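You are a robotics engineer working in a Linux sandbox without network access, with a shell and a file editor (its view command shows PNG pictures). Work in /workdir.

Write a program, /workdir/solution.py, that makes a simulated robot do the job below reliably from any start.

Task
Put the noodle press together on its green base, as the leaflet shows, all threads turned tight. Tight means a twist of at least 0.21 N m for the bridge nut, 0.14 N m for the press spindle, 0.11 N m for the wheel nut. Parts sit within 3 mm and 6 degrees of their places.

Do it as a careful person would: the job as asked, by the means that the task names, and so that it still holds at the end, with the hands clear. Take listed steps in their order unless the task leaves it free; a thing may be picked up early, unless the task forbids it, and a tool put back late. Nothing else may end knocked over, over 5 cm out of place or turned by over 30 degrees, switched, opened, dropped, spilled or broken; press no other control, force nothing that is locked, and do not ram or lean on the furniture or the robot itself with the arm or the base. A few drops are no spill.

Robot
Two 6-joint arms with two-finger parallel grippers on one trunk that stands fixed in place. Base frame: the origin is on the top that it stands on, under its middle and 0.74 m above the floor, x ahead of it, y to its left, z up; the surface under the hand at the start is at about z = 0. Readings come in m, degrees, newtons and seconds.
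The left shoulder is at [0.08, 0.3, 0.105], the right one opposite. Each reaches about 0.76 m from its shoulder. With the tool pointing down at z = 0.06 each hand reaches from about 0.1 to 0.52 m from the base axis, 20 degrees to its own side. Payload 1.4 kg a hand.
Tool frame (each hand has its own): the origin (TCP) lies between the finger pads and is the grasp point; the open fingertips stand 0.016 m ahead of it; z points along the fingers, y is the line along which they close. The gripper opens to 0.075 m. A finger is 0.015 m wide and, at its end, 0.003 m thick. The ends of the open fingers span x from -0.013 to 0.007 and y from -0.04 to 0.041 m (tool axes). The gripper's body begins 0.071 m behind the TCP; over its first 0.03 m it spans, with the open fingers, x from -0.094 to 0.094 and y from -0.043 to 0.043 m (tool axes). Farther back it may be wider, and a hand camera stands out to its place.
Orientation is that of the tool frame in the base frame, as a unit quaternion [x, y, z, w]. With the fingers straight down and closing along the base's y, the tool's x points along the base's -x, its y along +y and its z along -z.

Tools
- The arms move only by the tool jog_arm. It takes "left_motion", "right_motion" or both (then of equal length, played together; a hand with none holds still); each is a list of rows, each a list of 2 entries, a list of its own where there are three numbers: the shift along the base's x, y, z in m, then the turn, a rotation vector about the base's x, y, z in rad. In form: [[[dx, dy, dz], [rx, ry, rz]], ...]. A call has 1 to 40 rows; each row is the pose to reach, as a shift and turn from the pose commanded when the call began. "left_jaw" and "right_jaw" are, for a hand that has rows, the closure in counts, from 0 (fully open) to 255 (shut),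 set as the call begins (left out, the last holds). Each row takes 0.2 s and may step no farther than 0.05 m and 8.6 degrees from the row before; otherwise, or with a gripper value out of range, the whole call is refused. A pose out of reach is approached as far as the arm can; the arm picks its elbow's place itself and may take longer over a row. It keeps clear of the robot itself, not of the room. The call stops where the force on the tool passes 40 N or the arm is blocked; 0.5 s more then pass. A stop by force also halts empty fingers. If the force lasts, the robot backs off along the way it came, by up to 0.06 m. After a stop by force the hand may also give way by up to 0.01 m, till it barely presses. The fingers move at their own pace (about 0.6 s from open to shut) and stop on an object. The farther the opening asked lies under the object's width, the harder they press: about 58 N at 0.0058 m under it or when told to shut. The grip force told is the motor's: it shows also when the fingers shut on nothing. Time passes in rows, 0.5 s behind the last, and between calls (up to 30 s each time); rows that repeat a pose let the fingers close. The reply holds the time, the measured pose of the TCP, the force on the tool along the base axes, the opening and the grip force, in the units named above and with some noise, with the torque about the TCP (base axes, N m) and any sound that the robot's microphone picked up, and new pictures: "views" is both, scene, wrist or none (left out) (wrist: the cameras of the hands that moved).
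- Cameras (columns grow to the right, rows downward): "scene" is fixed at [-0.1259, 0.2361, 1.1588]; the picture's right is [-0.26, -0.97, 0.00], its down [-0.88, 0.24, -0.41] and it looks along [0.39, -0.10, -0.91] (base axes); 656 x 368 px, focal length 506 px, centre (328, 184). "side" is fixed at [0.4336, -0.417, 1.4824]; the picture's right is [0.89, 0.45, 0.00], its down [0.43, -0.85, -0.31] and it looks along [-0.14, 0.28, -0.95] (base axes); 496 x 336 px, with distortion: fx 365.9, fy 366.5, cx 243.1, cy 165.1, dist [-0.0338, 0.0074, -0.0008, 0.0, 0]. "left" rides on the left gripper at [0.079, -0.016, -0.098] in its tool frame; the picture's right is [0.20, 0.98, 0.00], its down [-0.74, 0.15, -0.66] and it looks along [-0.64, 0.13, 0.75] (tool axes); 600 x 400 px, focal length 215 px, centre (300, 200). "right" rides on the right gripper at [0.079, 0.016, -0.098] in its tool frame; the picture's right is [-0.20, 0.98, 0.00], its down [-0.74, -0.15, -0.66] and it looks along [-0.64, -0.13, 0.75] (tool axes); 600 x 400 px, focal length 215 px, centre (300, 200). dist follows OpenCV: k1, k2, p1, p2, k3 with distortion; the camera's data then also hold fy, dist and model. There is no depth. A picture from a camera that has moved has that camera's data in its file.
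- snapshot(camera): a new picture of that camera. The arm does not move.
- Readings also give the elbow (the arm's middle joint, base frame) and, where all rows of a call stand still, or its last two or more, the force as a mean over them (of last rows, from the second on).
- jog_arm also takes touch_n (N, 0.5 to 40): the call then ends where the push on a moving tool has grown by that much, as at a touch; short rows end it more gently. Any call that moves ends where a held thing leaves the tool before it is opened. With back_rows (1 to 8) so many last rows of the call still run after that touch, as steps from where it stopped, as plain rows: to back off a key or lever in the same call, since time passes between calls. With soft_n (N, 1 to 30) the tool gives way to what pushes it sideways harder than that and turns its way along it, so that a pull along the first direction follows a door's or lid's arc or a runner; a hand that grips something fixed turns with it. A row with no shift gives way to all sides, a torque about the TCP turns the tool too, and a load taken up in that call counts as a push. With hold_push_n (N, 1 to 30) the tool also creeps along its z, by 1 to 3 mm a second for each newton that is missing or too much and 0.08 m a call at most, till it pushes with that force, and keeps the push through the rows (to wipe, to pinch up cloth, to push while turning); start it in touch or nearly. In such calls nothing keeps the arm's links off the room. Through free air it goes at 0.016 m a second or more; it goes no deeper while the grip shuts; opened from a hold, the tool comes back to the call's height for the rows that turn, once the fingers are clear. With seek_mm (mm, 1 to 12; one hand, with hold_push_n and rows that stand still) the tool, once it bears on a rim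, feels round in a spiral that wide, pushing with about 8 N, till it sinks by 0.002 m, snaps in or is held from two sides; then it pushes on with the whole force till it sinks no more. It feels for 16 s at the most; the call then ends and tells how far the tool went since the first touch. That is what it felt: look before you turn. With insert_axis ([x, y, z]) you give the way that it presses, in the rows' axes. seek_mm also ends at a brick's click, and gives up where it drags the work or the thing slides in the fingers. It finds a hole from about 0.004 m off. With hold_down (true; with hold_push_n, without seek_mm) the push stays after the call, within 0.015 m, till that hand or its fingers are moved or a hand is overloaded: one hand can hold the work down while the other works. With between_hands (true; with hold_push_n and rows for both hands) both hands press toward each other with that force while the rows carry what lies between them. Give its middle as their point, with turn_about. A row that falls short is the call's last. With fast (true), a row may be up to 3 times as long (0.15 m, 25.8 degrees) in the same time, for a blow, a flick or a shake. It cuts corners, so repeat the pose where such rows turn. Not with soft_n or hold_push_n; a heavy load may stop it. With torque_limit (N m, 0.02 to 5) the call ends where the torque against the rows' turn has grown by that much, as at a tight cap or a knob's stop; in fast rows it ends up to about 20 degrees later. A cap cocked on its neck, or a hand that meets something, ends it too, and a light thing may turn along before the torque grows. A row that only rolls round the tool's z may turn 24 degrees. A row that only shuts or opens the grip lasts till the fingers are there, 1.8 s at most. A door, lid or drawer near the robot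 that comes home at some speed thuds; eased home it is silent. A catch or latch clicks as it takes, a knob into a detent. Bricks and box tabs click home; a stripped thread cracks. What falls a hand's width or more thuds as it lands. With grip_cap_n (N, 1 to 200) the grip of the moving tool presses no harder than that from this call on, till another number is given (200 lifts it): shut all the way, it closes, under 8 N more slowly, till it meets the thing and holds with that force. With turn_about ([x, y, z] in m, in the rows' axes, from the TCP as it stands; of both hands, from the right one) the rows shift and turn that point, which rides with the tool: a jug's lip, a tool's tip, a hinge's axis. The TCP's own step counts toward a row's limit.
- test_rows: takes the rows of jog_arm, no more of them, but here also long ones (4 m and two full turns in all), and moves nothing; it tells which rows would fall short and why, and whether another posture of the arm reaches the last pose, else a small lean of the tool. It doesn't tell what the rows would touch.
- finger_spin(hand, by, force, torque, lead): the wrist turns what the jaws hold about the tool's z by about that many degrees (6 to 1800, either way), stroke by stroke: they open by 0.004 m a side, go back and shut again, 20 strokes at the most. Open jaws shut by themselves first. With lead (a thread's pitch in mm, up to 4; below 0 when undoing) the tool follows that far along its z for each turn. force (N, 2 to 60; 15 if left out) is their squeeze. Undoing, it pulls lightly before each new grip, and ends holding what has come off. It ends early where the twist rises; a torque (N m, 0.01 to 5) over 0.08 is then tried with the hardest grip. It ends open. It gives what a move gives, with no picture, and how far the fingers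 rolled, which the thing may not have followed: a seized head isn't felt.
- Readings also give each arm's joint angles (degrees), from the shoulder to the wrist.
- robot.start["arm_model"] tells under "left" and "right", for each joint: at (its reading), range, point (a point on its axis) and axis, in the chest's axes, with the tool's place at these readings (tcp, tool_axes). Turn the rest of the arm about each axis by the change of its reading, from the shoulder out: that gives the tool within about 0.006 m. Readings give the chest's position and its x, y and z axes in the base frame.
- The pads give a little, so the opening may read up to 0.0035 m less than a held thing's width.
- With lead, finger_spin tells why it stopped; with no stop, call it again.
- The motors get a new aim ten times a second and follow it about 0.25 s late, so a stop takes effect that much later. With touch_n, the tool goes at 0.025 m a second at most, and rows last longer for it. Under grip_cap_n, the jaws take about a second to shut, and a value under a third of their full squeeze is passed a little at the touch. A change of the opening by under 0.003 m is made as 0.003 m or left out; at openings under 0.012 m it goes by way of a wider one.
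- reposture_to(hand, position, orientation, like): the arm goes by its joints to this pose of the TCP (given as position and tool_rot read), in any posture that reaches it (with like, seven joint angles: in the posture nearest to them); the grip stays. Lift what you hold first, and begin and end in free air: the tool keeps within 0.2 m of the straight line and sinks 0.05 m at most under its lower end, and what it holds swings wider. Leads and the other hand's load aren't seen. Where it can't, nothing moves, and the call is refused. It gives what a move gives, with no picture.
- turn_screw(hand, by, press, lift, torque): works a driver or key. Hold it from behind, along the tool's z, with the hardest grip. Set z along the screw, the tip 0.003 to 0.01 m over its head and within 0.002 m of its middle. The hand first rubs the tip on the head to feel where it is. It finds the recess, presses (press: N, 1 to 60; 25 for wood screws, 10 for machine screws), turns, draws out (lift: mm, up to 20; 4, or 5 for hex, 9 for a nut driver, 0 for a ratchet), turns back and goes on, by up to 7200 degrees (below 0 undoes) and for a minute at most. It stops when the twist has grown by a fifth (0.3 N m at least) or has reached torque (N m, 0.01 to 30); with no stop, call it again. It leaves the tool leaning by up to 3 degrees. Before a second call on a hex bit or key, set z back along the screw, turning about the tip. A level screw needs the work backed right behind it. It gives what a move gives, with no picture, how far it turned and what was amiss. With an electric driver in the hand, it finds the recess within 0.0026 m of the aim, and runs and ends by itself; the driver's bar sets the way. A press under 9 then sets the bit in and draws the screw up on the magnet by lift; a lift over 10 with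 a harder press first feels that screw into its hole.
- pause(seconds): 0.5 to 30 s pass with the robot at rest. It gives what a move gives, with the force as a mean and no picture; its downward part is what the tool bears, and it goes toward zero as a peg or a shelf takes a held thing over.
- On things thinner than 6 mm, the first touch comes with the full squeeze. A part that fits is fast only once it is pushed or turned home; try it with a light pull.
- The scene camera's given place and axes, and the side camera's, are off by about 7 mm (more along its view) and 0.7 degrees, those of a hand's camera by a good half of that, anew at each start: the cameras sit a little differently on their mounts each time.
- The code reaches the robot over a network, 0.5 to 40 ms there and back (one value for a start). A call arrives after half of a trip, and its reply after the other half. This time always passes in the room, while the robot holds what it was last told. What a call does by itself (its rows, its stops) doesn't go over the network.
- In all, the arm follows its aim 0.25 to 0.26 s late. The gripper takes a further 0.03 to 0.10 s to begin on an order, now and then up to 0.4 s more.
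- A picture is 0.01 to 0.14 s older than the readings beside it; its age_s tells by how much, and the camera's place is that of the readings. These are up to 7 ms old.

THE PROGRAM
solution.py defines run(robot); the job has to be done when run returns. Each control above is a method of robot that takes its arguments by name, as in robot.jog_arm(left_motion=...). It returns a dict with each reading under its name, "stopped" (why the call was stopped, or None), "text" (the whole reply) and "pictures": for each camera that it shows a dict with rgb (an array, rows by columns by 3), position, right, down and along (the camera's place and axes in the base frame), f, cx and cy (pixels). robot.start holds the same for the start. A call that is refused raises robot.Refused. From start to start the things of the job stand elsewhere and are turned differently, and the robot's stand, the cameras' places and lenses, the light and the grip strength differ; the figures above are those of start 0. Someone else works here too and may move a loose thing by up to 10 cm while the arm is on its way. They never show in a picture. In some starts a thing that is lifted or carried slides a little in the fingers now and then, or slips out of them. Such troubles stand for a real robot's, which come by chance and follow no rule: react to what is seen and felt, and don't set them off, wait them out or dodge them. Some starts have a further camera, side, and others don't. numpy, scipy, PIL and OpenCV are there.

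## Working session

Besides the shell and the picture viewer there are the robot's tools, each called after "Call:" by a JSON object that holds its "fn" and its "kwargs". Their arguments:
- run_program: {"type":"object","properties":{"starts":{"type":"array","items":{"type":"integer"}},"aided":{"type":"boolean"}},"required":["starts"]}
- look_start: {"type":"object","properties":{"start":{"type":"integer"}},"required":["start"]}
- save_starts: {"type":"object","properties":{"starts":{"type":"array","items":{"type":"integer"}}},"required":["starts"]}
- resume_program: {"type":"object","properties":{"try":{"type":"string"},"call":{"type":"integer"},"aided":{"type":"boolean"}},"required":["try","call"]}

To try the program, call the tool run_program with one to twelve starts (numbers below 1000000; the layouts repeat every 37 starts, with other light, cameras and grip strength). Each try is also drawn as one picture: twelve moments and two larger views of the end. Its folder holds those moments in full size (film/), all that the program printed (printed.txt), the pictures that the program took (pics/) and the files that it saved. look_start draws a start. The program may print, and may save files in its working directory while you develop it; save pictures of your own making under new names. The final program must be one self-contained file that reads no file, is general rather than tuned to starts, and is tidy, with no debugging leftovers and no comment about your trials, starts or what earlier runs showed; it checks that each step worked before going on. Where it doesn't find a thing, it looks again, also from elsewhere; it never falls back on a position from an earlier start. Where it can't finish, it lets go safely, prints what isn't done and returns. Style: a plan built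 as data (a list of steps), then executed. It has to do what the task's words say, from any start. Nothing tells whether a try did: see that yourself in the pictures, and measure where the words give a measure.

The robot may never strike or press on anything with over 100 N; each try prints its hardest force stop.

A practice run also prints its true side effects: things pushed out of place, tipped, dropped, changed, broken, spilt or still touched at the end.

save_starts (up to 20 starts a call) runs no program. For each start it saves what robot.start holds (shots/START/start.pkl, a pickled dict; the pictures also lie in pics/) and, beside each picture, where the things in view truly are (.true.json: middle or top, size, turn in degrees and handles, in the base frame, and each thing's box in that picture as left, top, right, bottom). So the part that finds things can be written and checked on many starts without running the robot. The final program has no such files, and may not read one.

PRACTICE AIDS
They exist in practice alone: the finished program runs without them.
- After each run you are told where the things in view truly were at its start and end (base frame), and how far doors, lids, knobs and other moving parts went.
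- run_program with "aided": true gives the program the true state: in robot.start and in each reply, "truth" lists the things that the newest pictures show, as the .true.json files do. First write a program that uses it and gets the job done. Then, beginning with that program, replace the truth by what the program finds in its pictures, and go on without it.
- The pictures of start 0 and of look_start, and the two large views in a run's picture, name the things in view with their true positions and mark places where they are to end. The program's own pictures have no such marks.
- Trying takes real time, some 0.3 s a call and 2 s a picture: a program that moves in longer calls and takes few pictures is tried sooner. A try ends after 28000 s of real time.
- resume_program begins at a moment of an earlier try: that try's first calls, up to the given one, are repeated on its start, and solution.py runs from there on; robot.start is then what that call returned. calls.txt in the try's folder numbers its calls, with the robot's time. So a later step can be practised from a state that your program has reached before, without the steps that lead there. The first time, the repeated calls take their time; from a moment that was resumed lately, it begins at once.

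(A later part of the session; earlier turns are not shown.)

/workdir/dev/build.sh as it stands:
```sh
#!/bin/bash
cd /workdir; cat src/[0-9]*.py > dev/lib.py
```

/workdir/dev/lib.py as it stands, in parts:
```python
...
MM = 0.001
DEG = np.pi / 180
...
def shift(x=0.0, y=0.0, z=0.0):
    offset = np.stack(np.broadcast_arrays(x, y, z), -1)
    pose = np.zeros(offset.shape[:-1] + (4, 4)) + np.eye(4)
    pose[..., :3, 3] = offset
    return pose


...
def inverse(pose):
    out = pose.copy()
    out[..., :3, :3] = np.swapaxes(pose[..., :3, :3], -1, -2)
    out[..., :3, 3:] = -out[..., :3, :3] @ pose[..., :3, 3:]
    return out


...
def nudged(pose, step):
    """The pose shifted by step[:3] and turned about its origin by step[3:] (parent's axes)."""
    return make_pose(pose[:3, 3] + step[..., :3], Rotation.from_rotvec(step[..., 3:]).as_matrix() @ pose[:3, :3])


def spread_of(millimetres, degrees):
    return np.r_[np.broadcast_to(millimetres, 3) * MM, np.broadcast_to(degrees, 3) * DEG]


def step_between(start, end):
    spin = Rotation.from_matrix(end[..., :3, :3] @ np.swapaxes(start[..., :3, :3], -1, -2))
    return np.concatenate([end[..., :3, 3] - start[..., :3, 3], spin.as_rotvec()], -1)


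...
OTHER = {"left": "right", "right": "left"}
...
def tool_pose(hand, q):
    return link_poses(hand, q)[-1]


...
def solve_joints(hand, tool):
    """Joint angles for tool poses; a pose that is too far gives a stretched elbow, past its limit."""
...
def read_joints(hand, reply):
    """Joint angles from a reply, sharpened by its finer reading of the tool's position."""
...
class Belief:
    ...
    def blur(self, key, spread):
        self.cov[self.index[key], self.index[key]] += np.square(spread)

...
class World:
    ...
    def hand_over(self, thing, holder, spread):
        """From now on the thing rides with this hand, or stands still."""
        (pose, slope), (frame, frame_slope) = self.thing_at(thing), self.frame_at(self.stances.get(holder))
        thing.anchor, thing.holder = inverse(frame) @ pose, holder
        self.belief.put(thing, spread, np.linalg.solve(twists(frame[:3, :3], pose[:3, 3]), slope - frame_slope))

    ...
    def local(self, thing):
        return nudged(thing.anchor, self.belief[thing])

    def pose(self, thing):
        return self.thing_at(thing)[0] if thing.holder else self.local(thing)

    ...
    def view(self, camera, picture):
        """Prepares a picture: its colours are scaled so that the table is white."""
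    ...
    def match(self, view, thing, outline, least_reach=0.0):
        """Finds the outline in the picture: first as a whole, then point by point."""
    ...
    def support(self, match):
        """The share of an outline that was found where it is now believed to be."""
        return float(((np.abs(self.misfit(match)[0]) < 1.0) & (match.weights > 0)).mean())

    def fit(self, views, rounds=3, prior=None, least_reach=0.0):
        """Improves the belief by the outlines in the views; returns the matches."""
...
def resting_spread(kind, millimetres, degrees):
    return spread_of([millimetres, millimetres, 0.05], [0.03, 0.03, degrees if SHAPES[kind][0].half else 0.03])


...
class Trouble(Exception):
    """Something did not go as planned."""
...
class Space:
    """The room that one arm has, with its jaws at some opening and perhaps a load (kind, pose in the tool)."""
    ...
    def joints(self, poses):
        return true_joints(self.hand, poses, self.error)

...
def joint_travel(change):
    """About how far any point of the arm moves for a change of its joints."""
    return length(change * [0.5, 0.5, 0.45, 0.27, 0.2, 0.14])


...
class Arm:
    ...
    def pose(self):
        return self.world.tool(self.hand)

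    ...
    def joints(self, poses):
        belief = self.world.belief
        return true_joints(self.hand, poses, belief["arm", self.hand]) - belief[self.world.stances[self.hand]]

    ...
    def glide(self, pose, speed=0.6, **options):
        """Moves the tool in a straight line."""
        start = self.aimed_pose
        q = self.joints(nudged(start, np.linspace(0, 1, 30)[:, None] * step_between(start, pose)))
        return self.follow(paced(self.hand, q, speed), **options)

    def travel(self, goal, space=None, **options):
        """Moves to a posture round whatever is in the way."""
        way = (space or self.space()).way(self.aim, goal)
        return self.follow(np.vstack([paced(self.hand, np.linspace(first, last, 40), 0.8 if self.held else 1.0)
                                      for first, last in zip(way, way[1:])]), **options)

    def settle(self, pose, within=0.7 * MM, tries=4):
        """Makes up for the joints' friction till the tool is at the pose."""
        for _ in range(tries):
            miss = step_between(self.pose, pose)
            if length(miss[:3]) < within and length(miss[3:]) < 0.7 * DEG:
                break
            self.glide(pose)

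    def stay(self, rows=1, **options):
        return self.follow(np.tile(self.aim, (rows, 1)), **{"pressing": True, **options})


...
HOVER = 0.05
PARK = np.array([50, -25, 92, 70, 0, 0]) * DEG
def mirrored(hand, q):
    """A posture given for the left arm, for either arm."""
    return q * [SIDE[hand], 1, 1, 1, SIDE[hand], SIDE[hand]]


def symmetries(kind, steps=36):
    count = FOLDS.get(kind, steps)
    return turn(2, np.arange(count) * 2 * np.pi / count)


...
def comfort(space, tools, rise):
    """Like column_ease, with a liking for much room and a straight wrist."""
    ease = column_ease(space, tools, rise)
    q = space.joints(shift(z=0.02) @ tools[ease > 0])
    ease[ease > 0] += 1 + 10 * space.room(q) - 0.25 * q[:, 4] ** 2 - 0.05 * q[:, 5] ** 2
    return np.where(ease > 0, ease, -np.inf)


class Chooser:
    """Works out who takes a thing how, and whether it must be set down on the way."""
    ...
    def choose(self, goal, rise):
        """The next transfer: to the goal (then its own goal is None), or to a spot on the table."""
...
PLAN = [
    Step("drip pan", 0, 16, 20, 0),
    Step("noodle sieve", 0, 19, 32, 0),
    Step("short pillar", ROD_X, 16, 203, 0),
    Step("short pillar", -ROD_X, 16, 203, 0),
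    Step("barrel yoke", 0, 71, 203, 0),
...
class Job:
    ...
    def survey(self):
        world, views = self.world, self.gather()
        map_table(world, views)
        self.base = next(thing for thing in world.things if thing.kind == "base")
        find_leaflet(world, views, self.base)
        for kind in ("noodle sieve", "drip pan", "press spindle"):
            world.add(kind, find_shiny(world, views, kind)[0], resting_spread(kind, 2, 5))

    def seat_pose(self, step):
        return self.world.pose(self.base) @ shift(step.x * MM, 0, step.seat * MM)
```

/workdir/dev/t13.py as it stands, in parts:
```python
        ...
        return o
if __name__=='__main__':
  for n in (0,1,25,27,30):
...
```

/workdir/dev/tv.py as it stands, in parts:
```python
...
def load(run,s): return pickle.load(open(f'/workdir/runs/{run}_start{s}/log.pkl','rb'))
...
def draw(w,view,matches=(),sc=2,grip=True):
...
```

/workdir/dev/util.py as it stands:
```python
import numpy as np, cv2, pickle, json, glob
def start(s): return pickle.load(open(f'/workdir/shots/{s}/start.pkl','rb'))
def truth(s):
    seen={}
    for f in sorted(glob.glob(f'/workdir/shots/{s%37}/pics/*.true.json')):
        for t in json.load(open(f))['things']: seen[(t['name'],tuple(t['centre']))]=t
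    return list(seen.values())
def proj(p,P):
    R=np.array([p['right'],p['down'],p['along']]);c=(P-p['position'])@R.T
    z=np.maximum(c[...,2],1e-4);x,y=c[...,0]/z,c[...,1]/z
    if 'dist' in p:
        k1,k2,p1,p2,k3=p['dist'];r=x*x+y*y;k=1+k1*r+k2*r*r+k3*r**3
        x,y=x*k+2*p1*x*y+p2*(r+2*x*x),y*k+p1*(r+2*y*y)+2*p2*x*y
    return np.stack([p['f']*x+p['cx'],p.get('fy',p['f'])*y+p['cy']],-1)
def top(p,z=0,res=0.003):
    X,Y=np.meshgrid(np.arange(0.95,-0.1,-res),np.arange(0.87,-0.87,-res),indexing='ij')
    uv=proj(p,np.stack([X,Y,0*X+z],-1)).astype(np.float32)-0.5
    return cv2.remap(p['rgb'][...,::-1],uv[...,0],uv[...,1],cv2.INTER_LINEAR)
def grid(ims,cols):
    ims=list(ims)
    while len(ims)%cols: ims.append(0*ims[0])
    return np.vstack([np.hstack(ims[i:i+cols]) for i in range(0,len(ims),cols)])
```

```bash
cd /workdir/dev; export OMP_NUM_THREADS=1; sed -i 's/np.r_\[0, 0, 0, -np.sin(arm.q\[0\]), np.cos(arm.q\[0\]), 0\]/np.r_[0, 0, 0, np.sin(arm.q[0]), -np.cos(arm.q[0]), 0]/' ../src/70_job.py; bash build.sh; python t13.py | tail -5; python - <<'E'
from util import *
for t in truth(0): print({k:v for k,v in t.items() if k!='box'})
print(json.load(open('/workdir/shots/0/pics/000_scene.true.json')).keys())
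E
```

```text
0 19 282 0.268 4.1 0.3
1 19 284 0.266 3.4 0.2
25 19 285 0.263 3.4 0.2
27 19 282 0.268 3.7 0.2
30 19 285 0.263 3.3 0.2
{'name': 'drip pan', 'centre': [0.304, 0.275, 0.009], 'size': [0.104, 0.104, 0.017], 'yaw': 25.0, 'tilt': 0, 'foot_top_z': [0.0, 0.017]}
{'name': 'noodle sieve', 'centre': [0.206, 0.447, 0.013], 'size': [0.096, 0.096, 0.026], 'yaw': -155.0, 'tilt': 0, 'foot_top_z': [0.0, 0.026]}
{'name': 'barrel yoke', 'centre': [0.443, 0.292, 0.008], 'size': [0.194, 0.067, 0.016], 'yaw': -87.0, 'tilt': 0, 'foot_top_z': [0.0, 0.016]}
{'name': 'noodle die', 'centre': [0.074, -0.165, 0.007], 'size': [0.055, 0.055, 0.014], 'yaw': -35.0, 'tilt': 0, 'foot_top_z': [0.0, 0.014]}
{'name': 'dough barrel', 'centre': [0.33, -0.222, 0.03], 'size': [0.055, 0.052, 0.06], 'yaw': 107.0, 'tilt': 0, 'foot_top_z': [0.0, 0.06]}
{'name': 'wooden plunger', 'centre': [0.403, -0.358, 0.04], 'size': [0.041, 0.041, 0.079], 'yaw': -112.0, 'tilt': 0, 'foot_top_z': [0.0, 0.079]}
{'name': 'thrust pad', 'centre': [0.479, 0.019, 0.009], 'size': [0.02, 0.02, 0.018], 'yaw': -75.0, 'tilt': 0, 'foot_top_z': [0.0, 0.018]}
{'name': 'press bridge', 'centre': [0.562, 0.441, 0.012], 'size': [0.194, 0.03, 0.024], 'yaw': 86.0, 'tilt': 0, 'foot_top_z': [0.0, 0.024]}
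{'name': 'short pillar', 'centre': [0.238, 0.049, 0.028], 'size': [0.024, 0.023, 0.055], 'yaw': 26.0, 'tilt': 0, 'foot_top_z': [0.0, 0.055]}
{'name': 'tall pillar', 'centre': [0.404, -0.146, 0.05], 'size': [0.024, 0.023, 0.1], 'yaw': -67.0, 'tilt': 0, 'foot_top_z': [0.0, 0.1]}
{'name': 'short pillar', 'centre': [0.192, 0.15, 0.028], 'size': [0.024, 0.023, 0.055], 'yaw': -34.0, 'tilt': 0, 'foot_top_z': [0.0, 0.055]}
{'name': 'tall pillar', 'centre': [0.488, -0.184, 0.05], 'size': [0.024, 0.023, 0.1], 'yaw': -98.0, 'tilt': 0, 'foot_top_z': [0.0, 0.1]}
{'name': 'hand wheel', 'centre': [0.453, 0.463, 0.006], 'size': [0.092, 0.088, 0.012], 'yaw': -85.0, 'tilt': 0, 'foot_top_z': [0.0, 0.012]}
{'name': 'bridge nut', 'centre': [0.562, -0.225, 0.01], 'size': [0.028, 0.028, 0.02], 'yaw': 114.0, 'tilt': 0, 'foot_top_z': [0.0, 0.02]}
{'name': 'bridge nut', 'centre': [0.302, -0.34, 0.01], 'size': [0.028, 0.028, 0.02], 'yaw': -99.0, 'tilt': 0, 'foot_top_z': [0.0, 0.02]}
{'name': 'press spindle', 'centre': [0.614, -0.33, 0.013], 'size': [0.026, 0.026, 0.071], 'yaw': -3.0, 'tilt': 90, 'foot_top_z': [0.0, 0.026]}
dict_keys(['time_s', 'things'])
```

```bash
cd /workdir; python - <<'E'
import cv2,numpy as np,sys
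sys.path.insert(0,'dev')
from util import grid
def c(n,x,y,r):
    i=cv2.imread(f'runs/005_start0/pics/{n}.png')[::-1,::-1];k=150/r
    return cv2.warpAffine(i,np.array([[k,0,150-k*x],[0,k,150-k*y]]),(300,300),flags=cv2.INTER_CUBIC)
cv2.imwrite('v/a.png',grid([c('113_right',326,285,45),c('035_left',570,35,40),c('074_left',484,310,85),c('071_left',480,305,110),c('074_left',386,230,40),c('102_right',298,295,55),c('087_right',302,250,55),c('117_right',298,255,45),c('128_right',298,275,45),c('067_left',490,290,45)],5))
E
```

```text
(no output)
```

View /workdir/v/a.png

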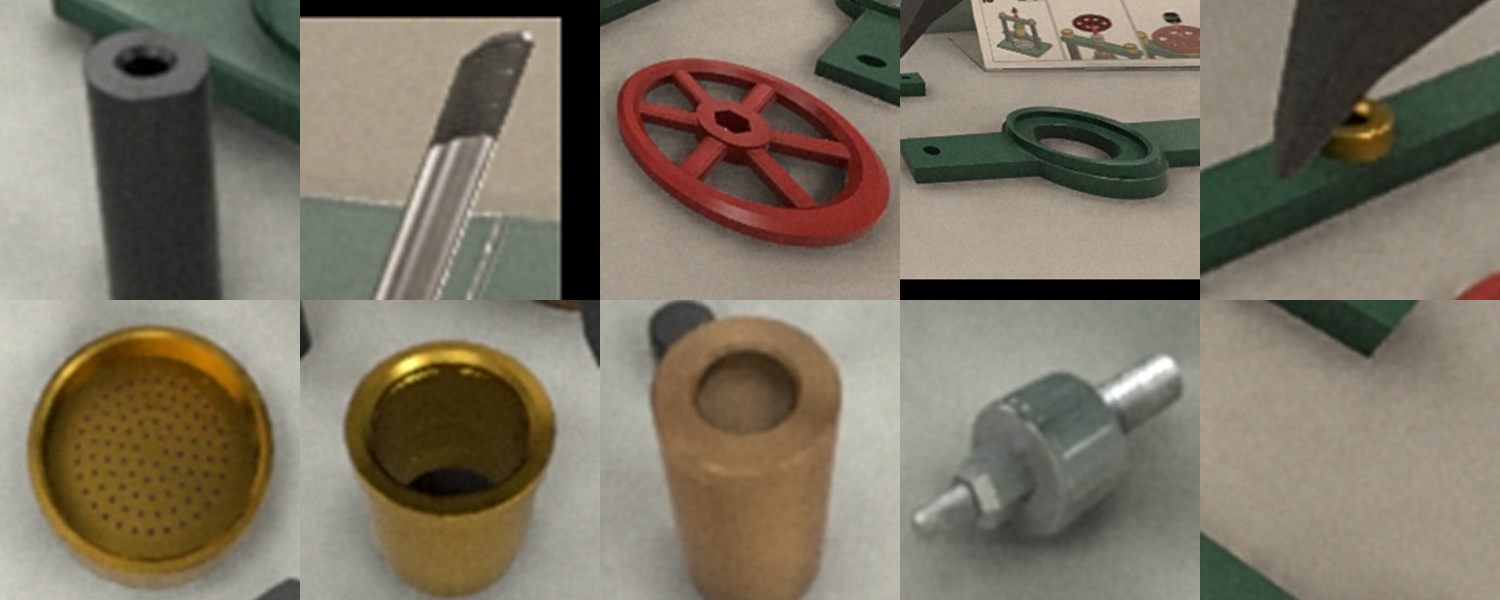

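```bash
cd /workdir; head -5 runs/007_start0/calls.txt | cut -c1-200; python - <<'E'
import re
s=open('src/70_job.py').read()
s+='''
    def look(self, arm):
        """Fits the world to a new picture from the hand's camera."""
        arm.stay(views="wrist")
        return self.study(self.world.view(arm.hand, arm.reply["pictures"][arm.hand]))

    def study(self, view):
        world = self.world
        for thing in world.things:
            world.belief.blur(thing, spread_of(0.3, 0.4) if thing.holder else resting_spread(thing.kind, 0.3, 0.1))
        return {match.thing: world.support(match) for match in world.fit([view])}

    def park(self, arm):
        if joint_travel(arm.q - mirrored(arm.hand, PARK)) > 0.03:
            arm.travel(mirrored(arm.hand, PARK))

    def pick(self, thing, transfer):
        world, arm, hold = self.world, self.arms[transfer.hand], transfer.hold

        def above(height):
            return shift(z=height) @ world.pose(thing) @ transfer.take

        self.park(self.arms[OTHER[arm.hand]])
        arm.stay(opening=hold.opening)
        arm.travel(arm.joints(above(HOVER)))
        for height in (0.015, 0.0):
            if self.look(arm).get(thing, 0) < 0.4:
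                raise Trouble("it isn't where it was")
            arm.glide(above(height))
        arm.settle(above(0), 1.2 * MM)
        self.look(arm)
        arm.stay(opening=0)
        arm.stay()
        if not -5 * MM < arm.opening - hold.width < 3 * MM:
            raise Trouble("the fingers missed it")
        world.hand_over(thing, arm.hand, spread_of([0.5, 2, 0.5], 2))
        arm.held = thing
        arm.glide(shift(z=HOVER) @ arm.pose, 0.4)
        self.look(arm)
        return arm

    def bring(self, arm, hold, seat, entry):
        """Carries the held thing to just over its entry; gives the tool's pose by height over the seat."""
        world, thing = self.world, arm.held
        spins = symmetries(thing.kind)
        rates = comfort(Space(world, arm.hand, hold.opening), seat() @ spins @ inverse(world.local(thing)), entry + 0.025)
        if rates.max() < 0:
            raise Trouble("it can't be set down as it is held")

        def above(height):
            return shift(z=height) @ seat() @ spins[rates.argmax()] @ inverse(world.local(thing))

        arm.travel(arm.joints(above(entry + 0.025)))
        for height in (0.012, 0.005):
            self.look(arm)
            arm.glide(above(entry + height))
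        arm.settle(above(entry + 0.004), 1 * MM)
        return above

    def let_go(self, arm, hold, rise):
        world, thing = self.world, arm.held
        world.hand_over(thing, None, spread_of(1.5, 1.5))
        arm.held = None
        arm.stay(opening=hold.opening, pressing=False)
        arm.glide(shift(z=0.02) @ arm.pose, 0.4)
        self.look(arm)
        arm.glide(shift(z=rise) @ arm.pose, 0.5)
        self.look(arm)
'''
open('src/70_job.py','w').write(s)
E
cat > dev/harness.py <<'E'
import pickle, sys, os, time, io, traceback
import lib
from lib import *
np.set_printoptions(suppress=True,linewidth=200)
class Rec:
    def __init__(s,robot,n=0): s.robot=robot;s.n=n;s.log=[];s.start=robot.start;s.Refused=robot.Refused;s.truth=robot.start.get('truth');s.last=robot.start
    def __getattr__(s,name):
        if name.startswith('__'): raise AttributeError(name)
        def call(**k):
            r=getattr(s.robot,name)(**k);s.n+=1
            if r.get('pictures') and 'truth' in r: s.truth=r['truth']
            if 'time' in r: s.last=r
            with open('log.pkl','ab') as f: pickle.dump((s.n,name,k,{a:b for a,b in r.items() if a!='pictures'}),f)
            return r
        return call
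class P(pickle.Pickler):
    def persistent_id(s,o): return 'robot' if isinstance(o,Rec) else None
class U(pickle.Unpickler):
    robot=None
    def persistent_load(s,i): return s.robot
def dump(o,f):
    with open(f,'wb') as g: P(g).dump(o)
def undump(f,robot=None):
    u=U(open(f,'rb'));u.robot=robot;return u.load()
def readlog(d):
    f=open(f'/workdir/runs/{d}/log.pkl','rb');o=[]
    while True:
        try:o.append(pickle.load(f))
        except EOFError: return o
def note(*a):
    with open('notes.txt','a') as f: print(*a,file=f)
def mm(v): return (np.asarray(v)*1000).round(1)
def six(s): return np.r_[s[:3]*1000,s[3:]/DEG].round(1)
def trace():
    old=Job.look
    def look(s,arm):
        arm.stay(views="wrist");n=s.robot.n
        dump((s.world,arm.hand,arm.reply['pictures'][arm.hand]),f'look{n:04d}.pkl')
        b=arm.held and s.world.local(arm.held)
        r=s.study(s.world.view(arm.hand,arm.reply['pictures'][arm.hand]))
        f=getattr(s,'focus',None)
        note(n,'look',arm.hand,f and f.kind,'sup %.2f'%r.get(f,-1),'base %.2f'%r.get(s.base,-1),six(step_between(b,s.world.local(arm.held))) if arm.held else '')
        return r
    Job.look=look
def save(job,tag):
    dump(job,f'state{job.robot.n:04d}.pkl');note(job.robot.n,'STATE',tag,'t=%.0f'%job.robot.last['time'])
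def resume(robot,d,n):
    r=Rec(robot,n);job=undump(f'/workdir/runs/{d}/state{n:04d}.pkl',r);return job
def tr(job,kind):
    return [(t['centre'],t['tilt'],t['foot_top_z']) for t in (job.robot.truth or []) if t['name']==kind]
E
cat > solution.py <<'E'
import sys; sys.path.insert(0,'/workdir/dev')
from harness import *
def run(robot):
    trace();job=Job(Rec(robot));job.survey();save(job,'survey');w=job.world;done=[]
    for step in PLAN[:4]:
        thing=job.focus=[t for t in w.things if t.kind==step.kind and t not in done][0];done.append(thing)
        entry=(step.entry-step.seat)*MM
        while True:
            t=time.time();x=Chooser(w,thing).choose(job.seat_pose(step),entry+0.025)
            note('choose',step.kind,x.hand,round(np.degrees(np.arccos(-x.hold.pose[2,2]))),x.goal is not None,round(time.time()-t,1))
            arm=job.pick(thing,x);note('width',arm.opening,tr(job,step.kind));save(job,'picked')
            e=entry if x.goal is None else 0
            above=job.bring(arm,x.hold,(lambda:job.seat_pose(step)) if x.goal is None else (lambda:x.goal),e);save(job,'brought')
            hs=[e+0.001,e-0.002,e-0.005,e-0.008]+list(np.arange(e-0.02,0.01,-0.03))+[h for h in (0.005,0.002,-0.001,-0.004,-0.007) if h<e-0.009]
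            for h in hs:
                arm.glide(above(h),0.3);d=step_between(above(0),arm.pose);note(job.robot.n,mm(h),six(d),arm.reply[arm.hand+'_force'])
                if d[2]-h>0.004: break
            job.look(arm);note(tr(job,step.kind))
            if d[2]>0.015: return
            job.let_go(arm,x.hold,e+0.01);note(tr(job,step.kind),six(step_between(job.seat_pose(step),w.pose(thing))));save(job,'placed')
            if x.goal is None: break
E
bash dev/build.sh
```

```text
1 2.5 s jog_arm
2 4.9 s jog_arm
3 6.0 s reposture_to
4 6.8 s jog_arm
5 7.5 s jog_arm
```

Call:
{"fn": "run_program", "kwargs": {"starts": [0], "aided": true}}

```text
start 0: the program ran to its end; ended at 200 s after 103 calls; force stops 0; side effects: np low0 is still touched; picture: runs/008_start0/film.png
truly, at the start (base frame, m): drip pan middle [0.304, 0.275, 0.009], turned 25.0 degrees; noodle sieve middle [0.206, 0.447, 0.013], turned -155.0 degrees; barrel yoke middle [0.443, 0.292, 0.008], turned -87.0 degrees; noodle die middle [0.074, -0.165, 0.007], turned -35.0 degrees; dough barrel middle [0.33, -0.222, 0.03], turned 107.0 degrees; wooden plunger middle [0.403, -0.358, 0.04], turned -112.0 degrees; thrust pad middle [0.479, 0.019, 0.009], turned -75.0 degrees; press bridge middle [0.562, 0.441, 0.012], turned 86.0 degrees; short pillar middle [0.238, 0.049, 0.028], turned 26.0 degrees; tall pillar middle [0.404, -0.146, 0.05], turned -67.0 degrees; short pillar middle [0.192, 0.15, 0.028], turned -34.0 degrees; tall pillar middle [0.488, -0.184, 0.05], turned -98.0 degrees; hand wheel middle [0.453, 0.463, 0.006], turned -85.0 degrees; bridge nut middle [0.562, -0.225, 0.01], turned 114.0 degrees; bridge nut middle [0.302, -0.34, 0.01], turned -99.0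 degrees; press spindle middle [0.614, -0.33, 0.013], turned -3.0 degrees
truly, at the end (base frame, m): drip pan middle [0.36, 0.05, 0.027], turned -75.0 degrees; noodle sieve middle [0.361, 0.05, 0.034], turned 45.0 degrees; barrel yoke middle [0.443, 0.292, 0.008], turned -87.0 degrees; noodle die middle [0.074, -0.165, 0.007], turned -35.0 degrees; dough barrel middle [0.33, -0.222, 0.03], turned 107.0 degrees; wooden plunger middle [0.403, -0.358, 0.04], turned -112.0 degrees; thrust pad middle [0.479, 0.019, 0.009], turned -75.0 degrees; press bridge middle [0.562, 0.441, 0.012], turned 86.0 degrees; short pillar middle [0.36, 0.132, 0.161], turned 15.0 degrees; tall pillar middle [0.404, -0.146, 0.05], turned -67.0 degrees; short pillar middle [0.192, 0.15, 0.028], turned -34.0 degrees; tall pillar middle [0.488, -0.184, 0.05], turned -98.0 degrees; hand wheel middle [0.453, 0.463, 0.006], turned -85.0 degrees; bridge nut middle [0.562, -0.225, 0.01], turned 114.0 degrees; bridge nut middle [0.302, -0.34, 0.01], turned -99.0 degrees; press spindle middle [0.614, -0.33, 0.013], turned -3.0 degrees
```

```bash
cd /workdir; cat runs/008_start0/notes.txt; ls runs/008_start0/pics | grep png | tr '\n' ' '
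```

```text
21 STATE survey t=67
choose drip pan left 15 False 0.2
24 look left drip pan sup 0.53 base 0.49 
26 look left drip pan sup 0.48 base 0.45 
28 look left drip pan sup 0.52 base 0.44 
32 look left drip pan sup 0.91 base 0.45 [-0.3 -1.5 -0.5 -0.1  0.7  0.3]
width 0.0016 [([0.302, 0.276, 0.053], 1, [0.044, 0.062])]
32 STATE picked t=93
34 look left drip pan sup 0.13 base 0.76 [-0.   0.   0.   0.1 -0.  -0.1]
36 look left drip pan sup 0.10 base 0.71 [ 0.  0.  0. -0.  0.  0.]
39 STATE brought t=107
40 5.0 [ 0.1  0.3  8.1  0.  -0.  -0. ] [1.1, -1.2, 3.5]
41 2.0 [-0.6 -0.5  7.5  0.  -0.1  0.1] [0.0, 1.1, 7.3]
42 look left drip pan sup 0.07 base 0.77 [-0.  0.  0.  0. -0. -0.]
[([0.361, 0.049, 0.027], 0, [0.018, 0.036])]
45 look left drip pan sup 0.94 base 0.74 
47 look left drip pan sup 0.83 base 0.84 
[([0.361, 0.049, 0.027], 0, [0.018, 0.035])] [  1.2   0.2   2.6  -5.3  -0.1 167.9]
47 STATE placed t=115
choose noodle sieve left 15 False 0.2
50 look left noodle sieve sup 0.88 base -1.00 
52 look left noodle sieve sup 0.70 base -1.00 
54 look left noodle sieve sup 0.73 base -1.00 
58 look left noodle sieve sup 0.68 base -1.00 [-1.3 -2.1 -2.   0.  -1.   3.1]
width 0.0027 [([0.206, 0.447, 0.059], 1, [0.045, 0.074])]
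58 STATE picked t=133
61 look left noodle sieve sup 0.76 base 0.76 [ 0.2  0.4  0.2 -0.6  0.6 -2.5]
63 look left noodle sieve sup 0.87 base 0.73 [ 0.2 -0.  -0.  -0.5  0.3 -0.8]
65 STATE brought t=147
66 14.0 [-0.4  0.2 14.8 -0.1  0.1  0. ] [0.4, -0.3, 1.1]
67 11.0 [-0.1  0.6 10.5 -0.1  0.1  0.1] [0.4, -0.3, 0.3]
68 8.0 [-0.1  0.6  8.   0.2  0.3 -0.1] [-1.7, 1.0, -0.8]
69 5.0 [ 0.2  0.7  4.8  0.   0.3 -0. ] [0.3, -0.3, 0.2]
70 2.0 [-0.8 -0.2  3.8  0.   0.1  0.1] [0.0, -0.5, 2.7]
71 -1.0 [-0.8 -0.3  3.7  0.   0.1  0.2] [-0.5, 1.1, 5.4]
72 look left noodle sieve sup 0.68 base 0.47 [-0.4 -0.2 -0.1  0.1 -0.3  0.5]
[([0.361, 0.049, 0.034], 0, [0.021, 0.047])]
75 look left noodle sieve sup 0.97 base 0.61 
77 look left noodle sieve sup 0.97 base 0.70 
[([0.361, 0.05, 0.034], 0, [0.021, 0.047])] [  0.9   0.8   2.8  -0.6   0.6 109.8]
77 STATE placed t=158
choose short pillar right 58 False 0.2
81 look right short pillar sup 0.78 base 0.61 
83 look right short pillar sup 0.97 base 0.56 
85 look right short pillar sup 0.96 base 0.57 
89 look right short pillar sup 0.86 base 0.59 [-0.2 -0.2 -0.2  0.1  1.1 -0.1]
width 0.0221 [([0.237, 0.046, 0.069], 1, [0.041, 0.097]), ([0.192, 0.15, 0.028], 0, [0.0, 0.055])]
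89 STATE picked t=182
91 look right short pillar sup 1.00 base 0.93 [ 0.   0.1 -0.1 -0.1  0.1  0.2]
93 look right short pillar sup 0.95 base 0.92 [ 0.   0.  -0.  -0.  -0.1  0.1]
95 STATE brought t=191
96 188.0 [ -0.1  -0.2 187.9   0.2   0.   -0.2] [1.1, 2.5, 0.4]
97 185.0 [  0.1  -0.2 183.5  -0.1   0.1   0.1] [1.2, 1.2, 0.8]
98 182.0 [ -1.3   0.5 182.6   0.   -0.1   0.3] [2.2, 3.1, 1.7]
99 179.0 [  0.6  -0.7 178.2   0.   -0.    0.1] [-0.1, 1.3, 1.4]
100 167.0 [ -0.2   0.5 169.2   0.    0.   -0.1] [0.2, 0.9, 1.2]
101 137.0 [ -0.3   0.9 137.    0.1  -0.   -0.1] [1.5, 2.2, 1.6]
102 107.0 [  0.9   0.1 116.2   0.9  -0.8   0.2] [0.0, 1.6, 0.7]
103 look right short pillar sup 0.89 base 0.79 [ 0.2  0.  -0.3  0.1  0.3  0. ]
[([0.36, 0.132, 0.161], 2, [0.133, 0.188]), ([0.192, 0.15, 0.028], 0, [0.0, 0.055])]
000_left.png 000_right.png 000_scene.png 000_side.png 005_right.png 007_right.png 008_right.png 010_right.png 013_right.png 014_right.png 017_left.png 019_left.png 020_left.png 022_left.png 025_left.png 026_left.png 029_scene.png 030_side.png 034_left.png 037_left.png 039_left.png 044_left.png 047_left.png 049_left.png 056_left.png 059_left.png 062_left.png 066_left.png 068_left.png 070_left.png 075_left.png 079_left.png 081_left.png 091_left.png 094_left.png 097_left.png 102_right.png 105_right.png 107_right.png 111_right.png 114_right.png 116_right.png 127_right.png 
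```

```bash
cd /workdir; cat > dev/lk.py <<'E'
# lk.py run scale cols n...   replays looks and draws them
import sys; sys.path.insert(0,'/workdir/dev')
from harness import *
from tv import draw,grid
def replay(d,n):
    w,h,p=undump(f'/workdir/runs/{d}/look{int(n):04d}.pkl');j=Job.__new__(Job);j.world=w;v=w.view(h,p);got=[];old=w.fit
    def fit(*a,**k): got.append(old(*a,**k));return got[-1]
    w.fit=fit;j.study(v);del w.fit;return w,v,got[-1]
if __name__=='__main__':
    ims=[]
    for n in sys.argv[4:]:
        w,v,ms=replay(sys.argv[1],n);im=np.ascontiguousarray(draw(w,v,ms,float(sys.argv[2]),False));cv2.putText(im,n,(4,14),0,.5,(0,255,255));ims.append(im)
    cv2.imwrite('/workdir/v/a.png',grid(ims,int(sys.argv[3])))
E
export OMP_NUM_THREADS=1; python dev/lk.py 008_start0 1.5 2 28 36 85 93; cd dev; python - <<'E'
from harness import *
L=readlog('008_start0')
for n,name,k,r in L[98:103]: print(n,np.round(k['right_motion'][-1],4).tolist(),len(k['right_motion']),r['right_position'],r['right_joint angles'],r['time'])
print(L[101][3]['text'])
print(L[28][3]['text'])
E
```

```text
99 [[0.0013, -0.0005, -0.0036], [-0.0003, 0.0011, -0.0048]] 1 [0.3668, 0.1184, 0.2316] [54.8, 16.6, 0.0, 77.2, 30.1, 94.0, 2.6] 194.1
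100 [[-0.0007, 0.0007, -0.0112], [-0.0005, 0.0, -0.0016]] 4 [0.3658, 0.1197, 0.2226] [55.1, 16.4, 0.0, 79.5, 28.0, 94.3, 2.8] 195.4
101 [[0.0, -0.0003, -0.0322], [-0.0004, -0.0002, 0.0013]] 6 [0.3653, 0.1203, 0.1904] [55.2, 15.9, 0.0, 87.6, 20.3, 94.4, 2.9] 197.1
102 [[0.0001, -0.0007, -0.03], [-0.0023, 0.0009, 0.0017]] 6 [0.3664, 0.12, 0.1693] [55.0, 15.5, 0.0, 93.6, 13.6, 94.0, 2.5] 198.8
103 [[0.0, 0.0, 0.0], [0.0, 0.0, 0.0]] 1 [0.3664, 0.1199, 0.1693] [55.0, 15.5, 0.0, 93.6, 13.6, 94.1, 2.6] 199.6
time: 198.8
left_position: [0.2151, 0.4845, 0.2912]
left_tool_rot: [-0.389, 0.846, 0.156, 0.329]
left_force: [0.1, 0.1, 0.5]
left_torque: [0.02, -0.02, 0.0]
left_gripper_width: 0.0177
left_finger_force: 0.1
left_joint angles: [-49.7, -24.7, 0.0, 91.2, 70.8, 90.3, -0.3]
left_elbow: [0.002, 0.2311, 0.3452]
right_position: [0.3664, 0.12, 0.1693]
right_tool_rot: [-0.372, 0.794, 0.203, 0.435]
right_force: [0.0, 1.6, 0.7]
right_torque: [-0.05, 0.04, -0.04]
right_gripper_width: 0.0221
right_finger_force: 58.3
right_joint angles: [55.0, 15.5, 0.0, 93.6, 13.6, 94.0, 2.5]
right_elbow: [0.112, -0.2258, 0.3589]
right joints allow a turn about the tool's z of: [110.0, -120.0]
chest position: [0.0001, -0.0002, 0.105]
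chest axes: [[1.0, 0.0, 0.0], [0.0, 1.0, 0.0], [0.0, 0.0, 1.0]]
time: 90.0
left_position: [0.2958, 0.2317, 0.0181]
left_tool_rot: [0.139, 0.987, -0.01, 0.082]
left_force: [-0.2, -0.7, 0.2]
left_mean force: [0.05, -0.35, 0.49]
left_torque: [0.03, 0.02, -0.01]
left_gripper_width: 0.0016
left_finger_force: 58.5
left_joint angles: [16.3, 0.1, 0.0, 128.6, 41.8, 90.3, 0.3]
left_elbow: [0.0799, 0.294, 0.3691]
right_position: [0.2151, -0.4843, 0.2883]
right_tool_rot: [0.387, 0.848, -0.158, 0.326]
right_force: [0.5, 0.8, 0.1]
right_mean force: [0.34, 0.33, -0.03]
right_torque: [0.0, 0.0, 0.04]
right_gripper_width: 0.075
right_finger_force: 0.1
right_joint angles: [-49.3, -24.9, 0.0, 91.9, 70.5, 90.7, -0.5]
right_elbow: [0.001, -0.2312, 0.3449]
left joints allow a turn about the tool's z of: [120.0, -120.0]
chest position: [0.0001, -0.0002, 0.105]
chest axes: [[1.0, 0.0, 0.0], [0.0, 1.0, 0.0], [0.0, 0.0, 1.0]]
```

View /workdir/v/a.png

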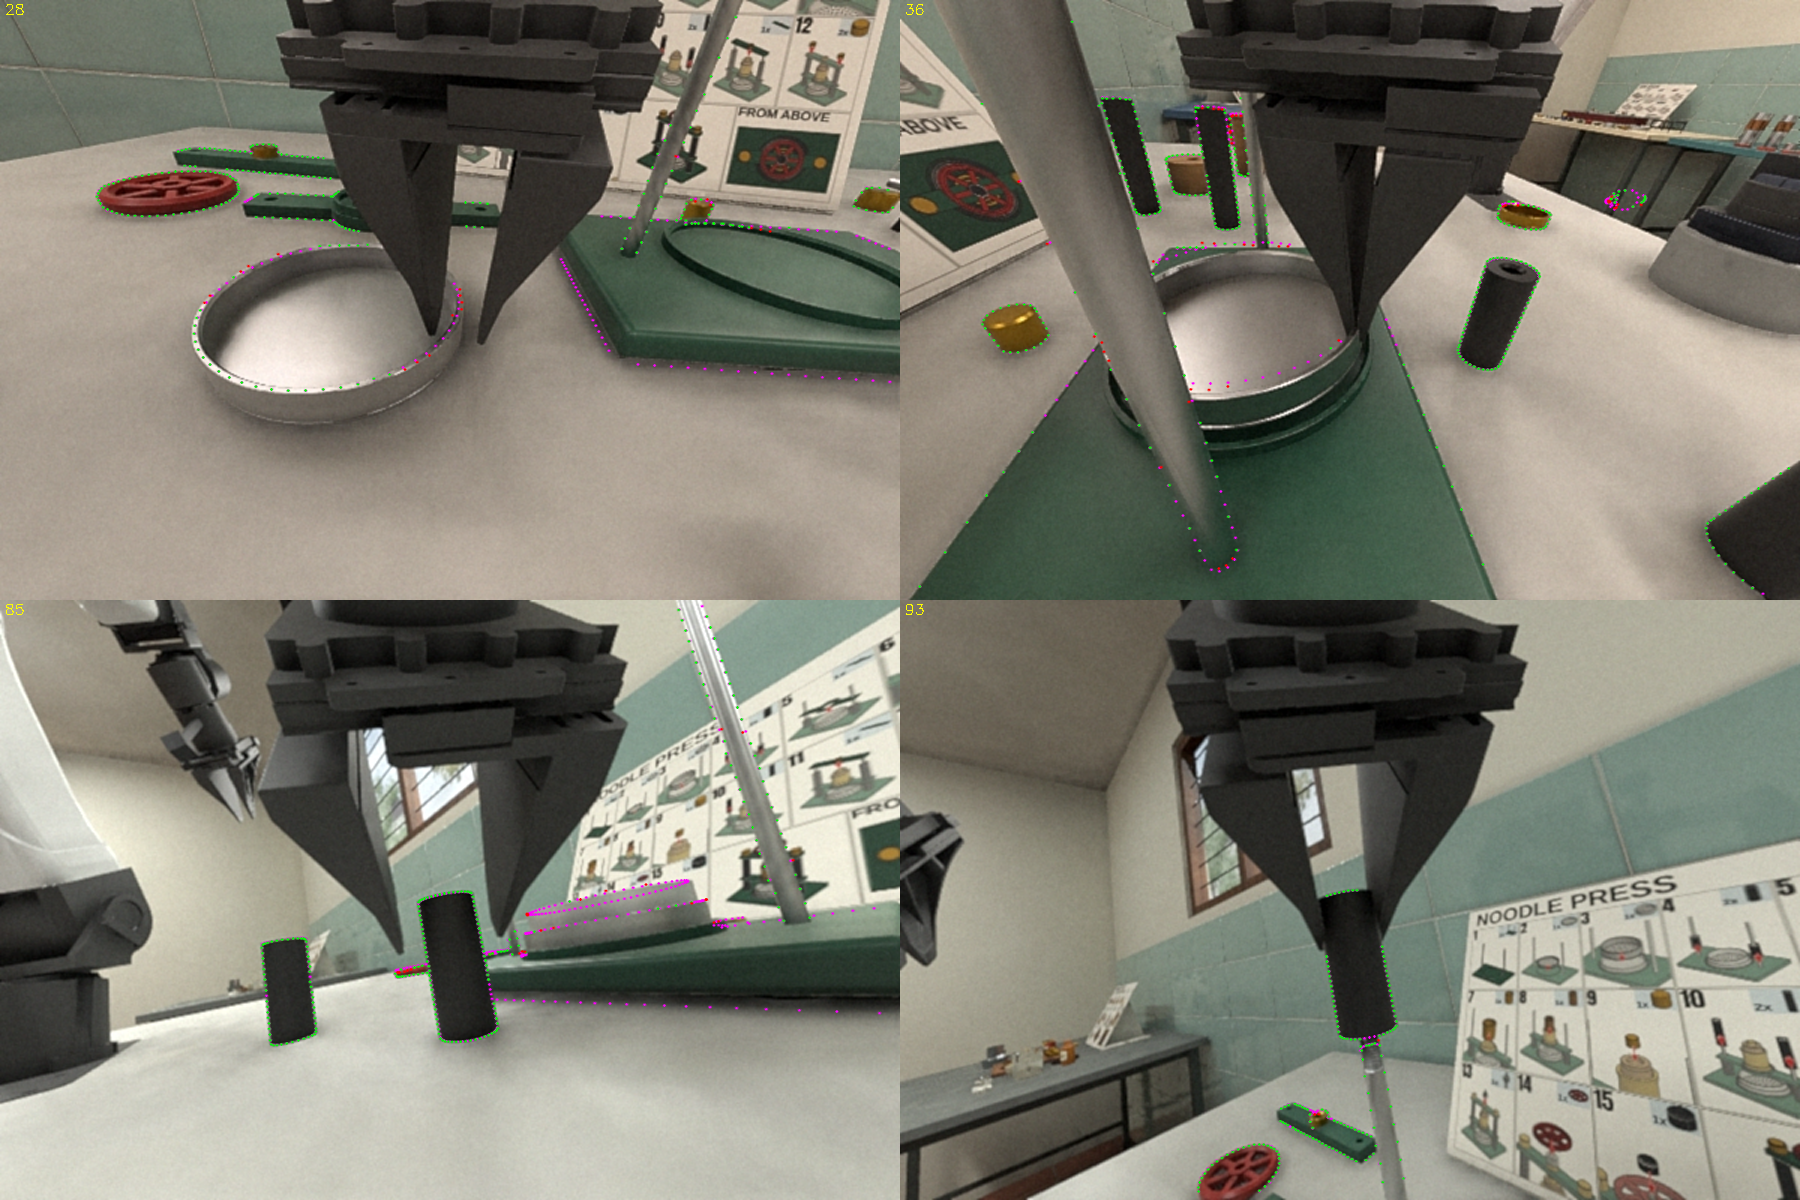

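```bash
cd /workdir/dev; export OMP_NUM_THREADS=1; cat > cmd.py <<'E'
from harness import *
def track(d,h,a,b):
    L=readlog(d);C=None
    for n,name,k,r in L:
        if 'time' not in r: continue
        q=read_joints(h,r);P=tool_pose(h,q)
        if C is None: C=P;continue
        if h+'_motion' in k:
            C=nudged(C,np.array(k[h+'_motion'][-1]).ravel())
            if a<=n<=b: print(n,six(step_between(C,P)),((q-solve_joints(h,C))/DEG).round(2),(q/DEG).round(1),r[h+'_force'],r[h+'_torque'])
if __name__=='__main__': track(sys.argv[1],sys.argv[2],int(sys.argv[3]),int(sys.argv[4]))
E
python cmd.py 008_start0 right 79 103; python cmd.py 008_start0 left 64 76
```

```text
79 [ 0.3 -0.9  0.5 -0.   0.3  0. ] [ 0.08  0.4  -0.45  0.23 -0.21 -0.13] [-49.5 -24.5  91.4  70.7  -0.4  -0.5] [-0.6, 0.9, -0.3] [-0.02, 0.01, -0.01]
80 [ 0.6  0.7  2.8  0.1 -0.5  0.1] [ 0.09 -0.2  -0.29  0.19 -0.19 -0.3 ] [ 60.9  -8.2 135.5  -2.6   0.7   0.2] [-0.2, -1.7, -0.4] [0.04, 0.02, 0.02]
81 [ 0.5  0.8  2.8  0.1 -0.4  0.1] [ 0.1  -0.21 -0.29  0.18 -0.17 -0.28] [ 60.9  -8.2 135.5  -2.6   0.7   0.2] [-0.6, -0.7, 0.3] [-0.03, 0.02, 0.04]
82 [ 1.5  0.7  2.5  0.3 -0.2 -0.2] [-0.14 -0.16 -0.26  0.07 -0.02  0.02] [ 60.9  -3.5 141.8 -13.5   0.7   0.3] [0.1, 1.0, 1.4] [-0.03, -0.01, 0.01]
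83 [ 1.5  0.7  2.5  0.3 -0.2 -0.2] [-0.15 -0.16 -0.25  0.07 -0.02  0.02] [ 60.9  -3.5 141.8 -13.5   0.7   0.3] [-0.1, -0.5, 0.5] [-0.04, 0.02, 0.0]
84 [ 0.5  1.   2.1  0.2  0.1 -0.2] [-0.   -0.15 -0.38  0.41 -0.06  0.25] [ 61.3  -0.6 143.  -17.3   0.4   0.3] [1.2, 0.1, -0.3] [-0.04, 0.0, 0.0]
85 [ 0.7  0.9  2.1  0.2  0.1 -0.2] [-0.07 -0.16 -0.37  0.42  0.04  0.24] [ 61.2  -0.6 143.  -17.3   0.5   0.3] [-0.7, 0.0, 1.7] [0.01, -0.03, 0.02]
86 [ 0.8  0.4  1.5  0.3  0.1 -0.2] [-0.11 -0.14 -0.07 -0.07  0.01  0.25] [ 61.2  -0.6 143.3 -17.8   0.5   0.3] [-0.2, 0.5, 1.5] [0.0, 0.03, -0.03]
87 [ 0.8  0.4  1.5  0.3  0.1 -0.2] [-0.11 -0.14 -0.07 -0.07  0.01  0.25] [ 61.2  -0.6 143.3 -17.8   0.5   0.3] [0.5, 0.0, 1.5] [-0.09, 0.05, 0.03]
88 [-0.7 -2.  -5.8 -0.6  0.5 -0.2] [-0.06  0.47  0.46 -0.13 -0.04  0.22] [ 61.   -7.2 137.3  -4.2   0.6   0.2] [0.1, -0.3, -0.7] [-0.01, -0.03, 0.0]
89 [-0.7 -1.9 -5.6 -0.6  0.5 -0.2] [-0.07  0.45  0.46 -0.15 -0.03  0.23] [ 61.   -7.2 137.3  -4.2   0.6   0.2] [0.7, -0.6, -1.4] [0.02, -0.04, -0.02]
90 [-2.5 -0.7  0.4 -0.2 -0.1  0.3] [ 0.19 -0.34  0.26  0.22  0.02 -0.22] [55.3 18.6 65.6 39.  -4.   2.5] [-1.6, -2.3, -2.6] [-0.02, -0.04, 0.0]
91 [-2.4 -0.6 -0.1 -0.3 -0.1  0.2] [ 0.23 -0.28  0.25  0.23 -0.11 -0.19] [55.4 18.7 65.6 39.  -4.1  2.5] [-0.2, -0.4, -0.4] [0.02, -0.02, -0.01]
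92 [-1.6  1.2 -5.2 -0.9  0.5  0.3] [ 0.24  0.65 -0.39  0.79 -0.01 -0.15] [54.9 18.6 70.4 35.7 -4.2  2.8] [1.2, 0.8, 1.3] [-0.06, 0.02, 0.02]
93 [-1.3  0.9 -5.1 -1.   0.5  0.3] [ 0.2   0.64 -0.39  0.8  -0.01 -0.23] [54.9 18.6 70.4 35.7 -4.2  2.7] [0.9, 1.9, -0.5] [-0.02, 0.02, 0.01]
94 [-0.8  0.7 -4.  -0.8  0.5  0.1] [ 0.15  0.65 -0.59  0.89 -0.1  -0.04] [54.8 17.4 72.7 33.7 -4.3  2.8] [1.1, 2.6, 2.0] [-0.02, 0.06, 0.06]
95 [-0.2  0.4 -3.4 -0.6  0.4 -0.1] [ 0.07  0.54 -0.45  0.66 -0.12  0.06] [54.8 17.2 73.4 33.1 -4.2  2.8] [-1.2, -0.7, 0.0] [-0.02, 0.0, -0.02]
96 [-0.3  0.3 -3.6 -0.5  0.4 -0.2] [ 0.1   0.39 -0.12  0.38 -0.23  0.27] [55.  17.  74.5 32.3 -4.3  2.9] [1.1, 2.5, 0.4] [0.0, 0.05, -0.01]
97 [-0.3  0.2 -5.1 -0.6  0.5 -0.1] [ 0.04  0.43  0.07  0.3  -0.05  0.16] [54.9 17.  75.3 31.8 -4.   2.6] [1.2, 1.2, 0.8] [-0.06, 0.01, -0.03]
98 [-1.6  0.7 -4.6 -0.6  0.5  0.2] [0.17 0.32 0.11 0.31 0.05 0.05] [55.1 16.7 76.  31.1 -4.1  2.6] [2.2, 3.1, 1.7] [-0.06, 0.05, 0.03]
99 [-1.   0.1 -5.4 -0.5  0.5  0.3] [ 0.02  0.22  0.45  0.03  0.27 -0.08] [54.8 16.6 77.2 30.1 -4.   2.6] [-0.1, 1.3, 1.4] [-0.06, 0.01, -0.03]
100 [-1.3  0.6 -3.3 -0.5  0.5  0.2] [ 0.1   0.39 -0.25  0.56  0.17  0.03] [55.1 16.4 79.5 28.  -4.3  2.8] [0.2, 0.9, 1.2] [-0.02, 0.01, 0.01]
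101 [-1.8  1.7 -3.3 -0.4  0.5  0.1] [ 0.25  0.45 -0.24  0.37  0.    0.19] [55.2 15.9 87.6 20.3 -4.4  2.9] [1.5, 2.2, 1.6] [-0.05, 0.04, -0.02]
102 [-0.8  2.   5.7  0.5 -0.3  0.4] [ 0.12 -0.23 -0.58  0.2   0.25 -0.07] [55.  15.5 93.6 13.6 -4.   2.5] [0.0, 1.6, 0.7] [-0.05, 0.04, -0.04]
103 [-0.8  1.9  5.7  0.5 -0.3  0.3] [ 0.14 -0.23 -0.57  0.2   0.17 -0.01] [55.  15.5 93.6 13.6 -4.1  2.6] [0.2, 1.1, 1.6] [-0.15, 0.06, -0.02]
64 [-1.7 -0.1  4.2  0.4 -0.   0.2] [-0.32 -0.26 -0.59  0.91  0.32 -0.57] [-39.4  21.1  91.8  67.8 -16.4  77. ] [-0.1, -0.7, 0.3] [0.03, 0.03, 0.04]
65 [-1.9 -0.6  3.6  0.3 -0.   0.3] [-0.37 -0.31 -0.41  0.65  0.23 -0.69] [-39.3  21.2  92.2  67.4 -16.9  77.1] [0.2, -1.3, -0.1] [0.06, 0.04, 0.03]
66 [-2.3 -0.4  4.5  0.2  0.1  0.3] [-0.33 -0.41 -0.46  0.84  0.12 -0.71] [-39.2  21.2  92.5  67.2 -16.9  77.2] [0.4, -0.3, 1.1] [0.04, 0.03, -0.02]
67 [-2.4  0.1  3.9  0.1  0.2  0.5] [-0.21 -0.45 -0.27  0.74 -0.02 -0.71] [-39.1  21.4  93.3  66.3 -16.9  77.2] [0.4, -0.3, 0.3] [0.02, -0.02, 0.01]
68 [-2.6  0.7  4.   0.3  0.5  0.4] [-0.12 -0.23 -0.57  1.21 -0.09 -0.49] [-39.2  21.8  93.3  66.2 -16.9  77.4] [-1.7, 1.0, -0.8] [0.01, 0.02, 0.03]
69 [-2.4  1.3  3.9  0.3  0.8  0.3] [ 0.07 -0.05 -0.78  1.54 -0.3  -0.29] [-39.1  21.9  93.9  65.4 -17.   77.4] [0.3, -0.3, 0.2] [0.06, 0.05, 0.01]
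70 [-3.1  1.1  5.7  0.3  0.9  0.4] [-0.02 -0.2  -0.99  1.91 -0.31 -0.48] [-39.4  21.7  94.4  64.8 -16.8  77. ] [0.0, -0.5, 2.7] [0.03, 0.0, -0.05]
71 [-3.9  0.9 10.4  0.4  0.9  0.6] [-0.11 -0.49 -1.67  2.89 -0.32 -0.74] [-39.4  21.7  94.4  64.8 -16.8  76.9] [-0.5, 1.1, 5.4] [0.03, -0.01, -0.03]
72 [-3.8  1.  10.4  0.3  0.9  0.5] [-0.09 -0.51 -1.67  2.91 -0.32 -0.67] [-39.4  21.7  94.4  64.8 -16.8  77. ] [0.0, -0.4, 5.7] [0.02, 0.01, -0.02]
73 [ 1.1 -2.4 10.  -0.6 -0.5  0.4] [-0.11 -0.78 -1.27  1.11 -0.13 -0.55] [-39.4  21.4  94.8  63.  -16.6  77.1] [0.5, 0.4, 1.4] [0.04, 0.02, 0.01]
74 [-2.   0.8 -1.1  0.2  0.4  0.4] [-0.04 -0.05  0.35  0.01 -0.11 -0.42] [-39.3  21.2  93.1  66.2 -16.6  77.3] [-1.7, 0.8, 0.1] [-0.02, 0.02, 0.0]
75 [-2.3  0.6 -1.   0.2  0.4  0.4] [-0.09 -0.06  0.34  0.01 -0.12 -0.5 ] [-39.3  21.2  93.1  66.2 -16.6  77.2] [-0.4, -0.6, -0.8] [-0.04, 0.0, 0.0]
76 [-1.   0.7 -1.1  0.2  0.4  0.3] [ 0.04  0.13  0.09  0.13 -0.1  -0.3 ] [-39.2  20.7  88.5  71.3 -16.6  77.4] [-1.7, 1.4, -1.1] [0.0, -0.02, -0.02]
```

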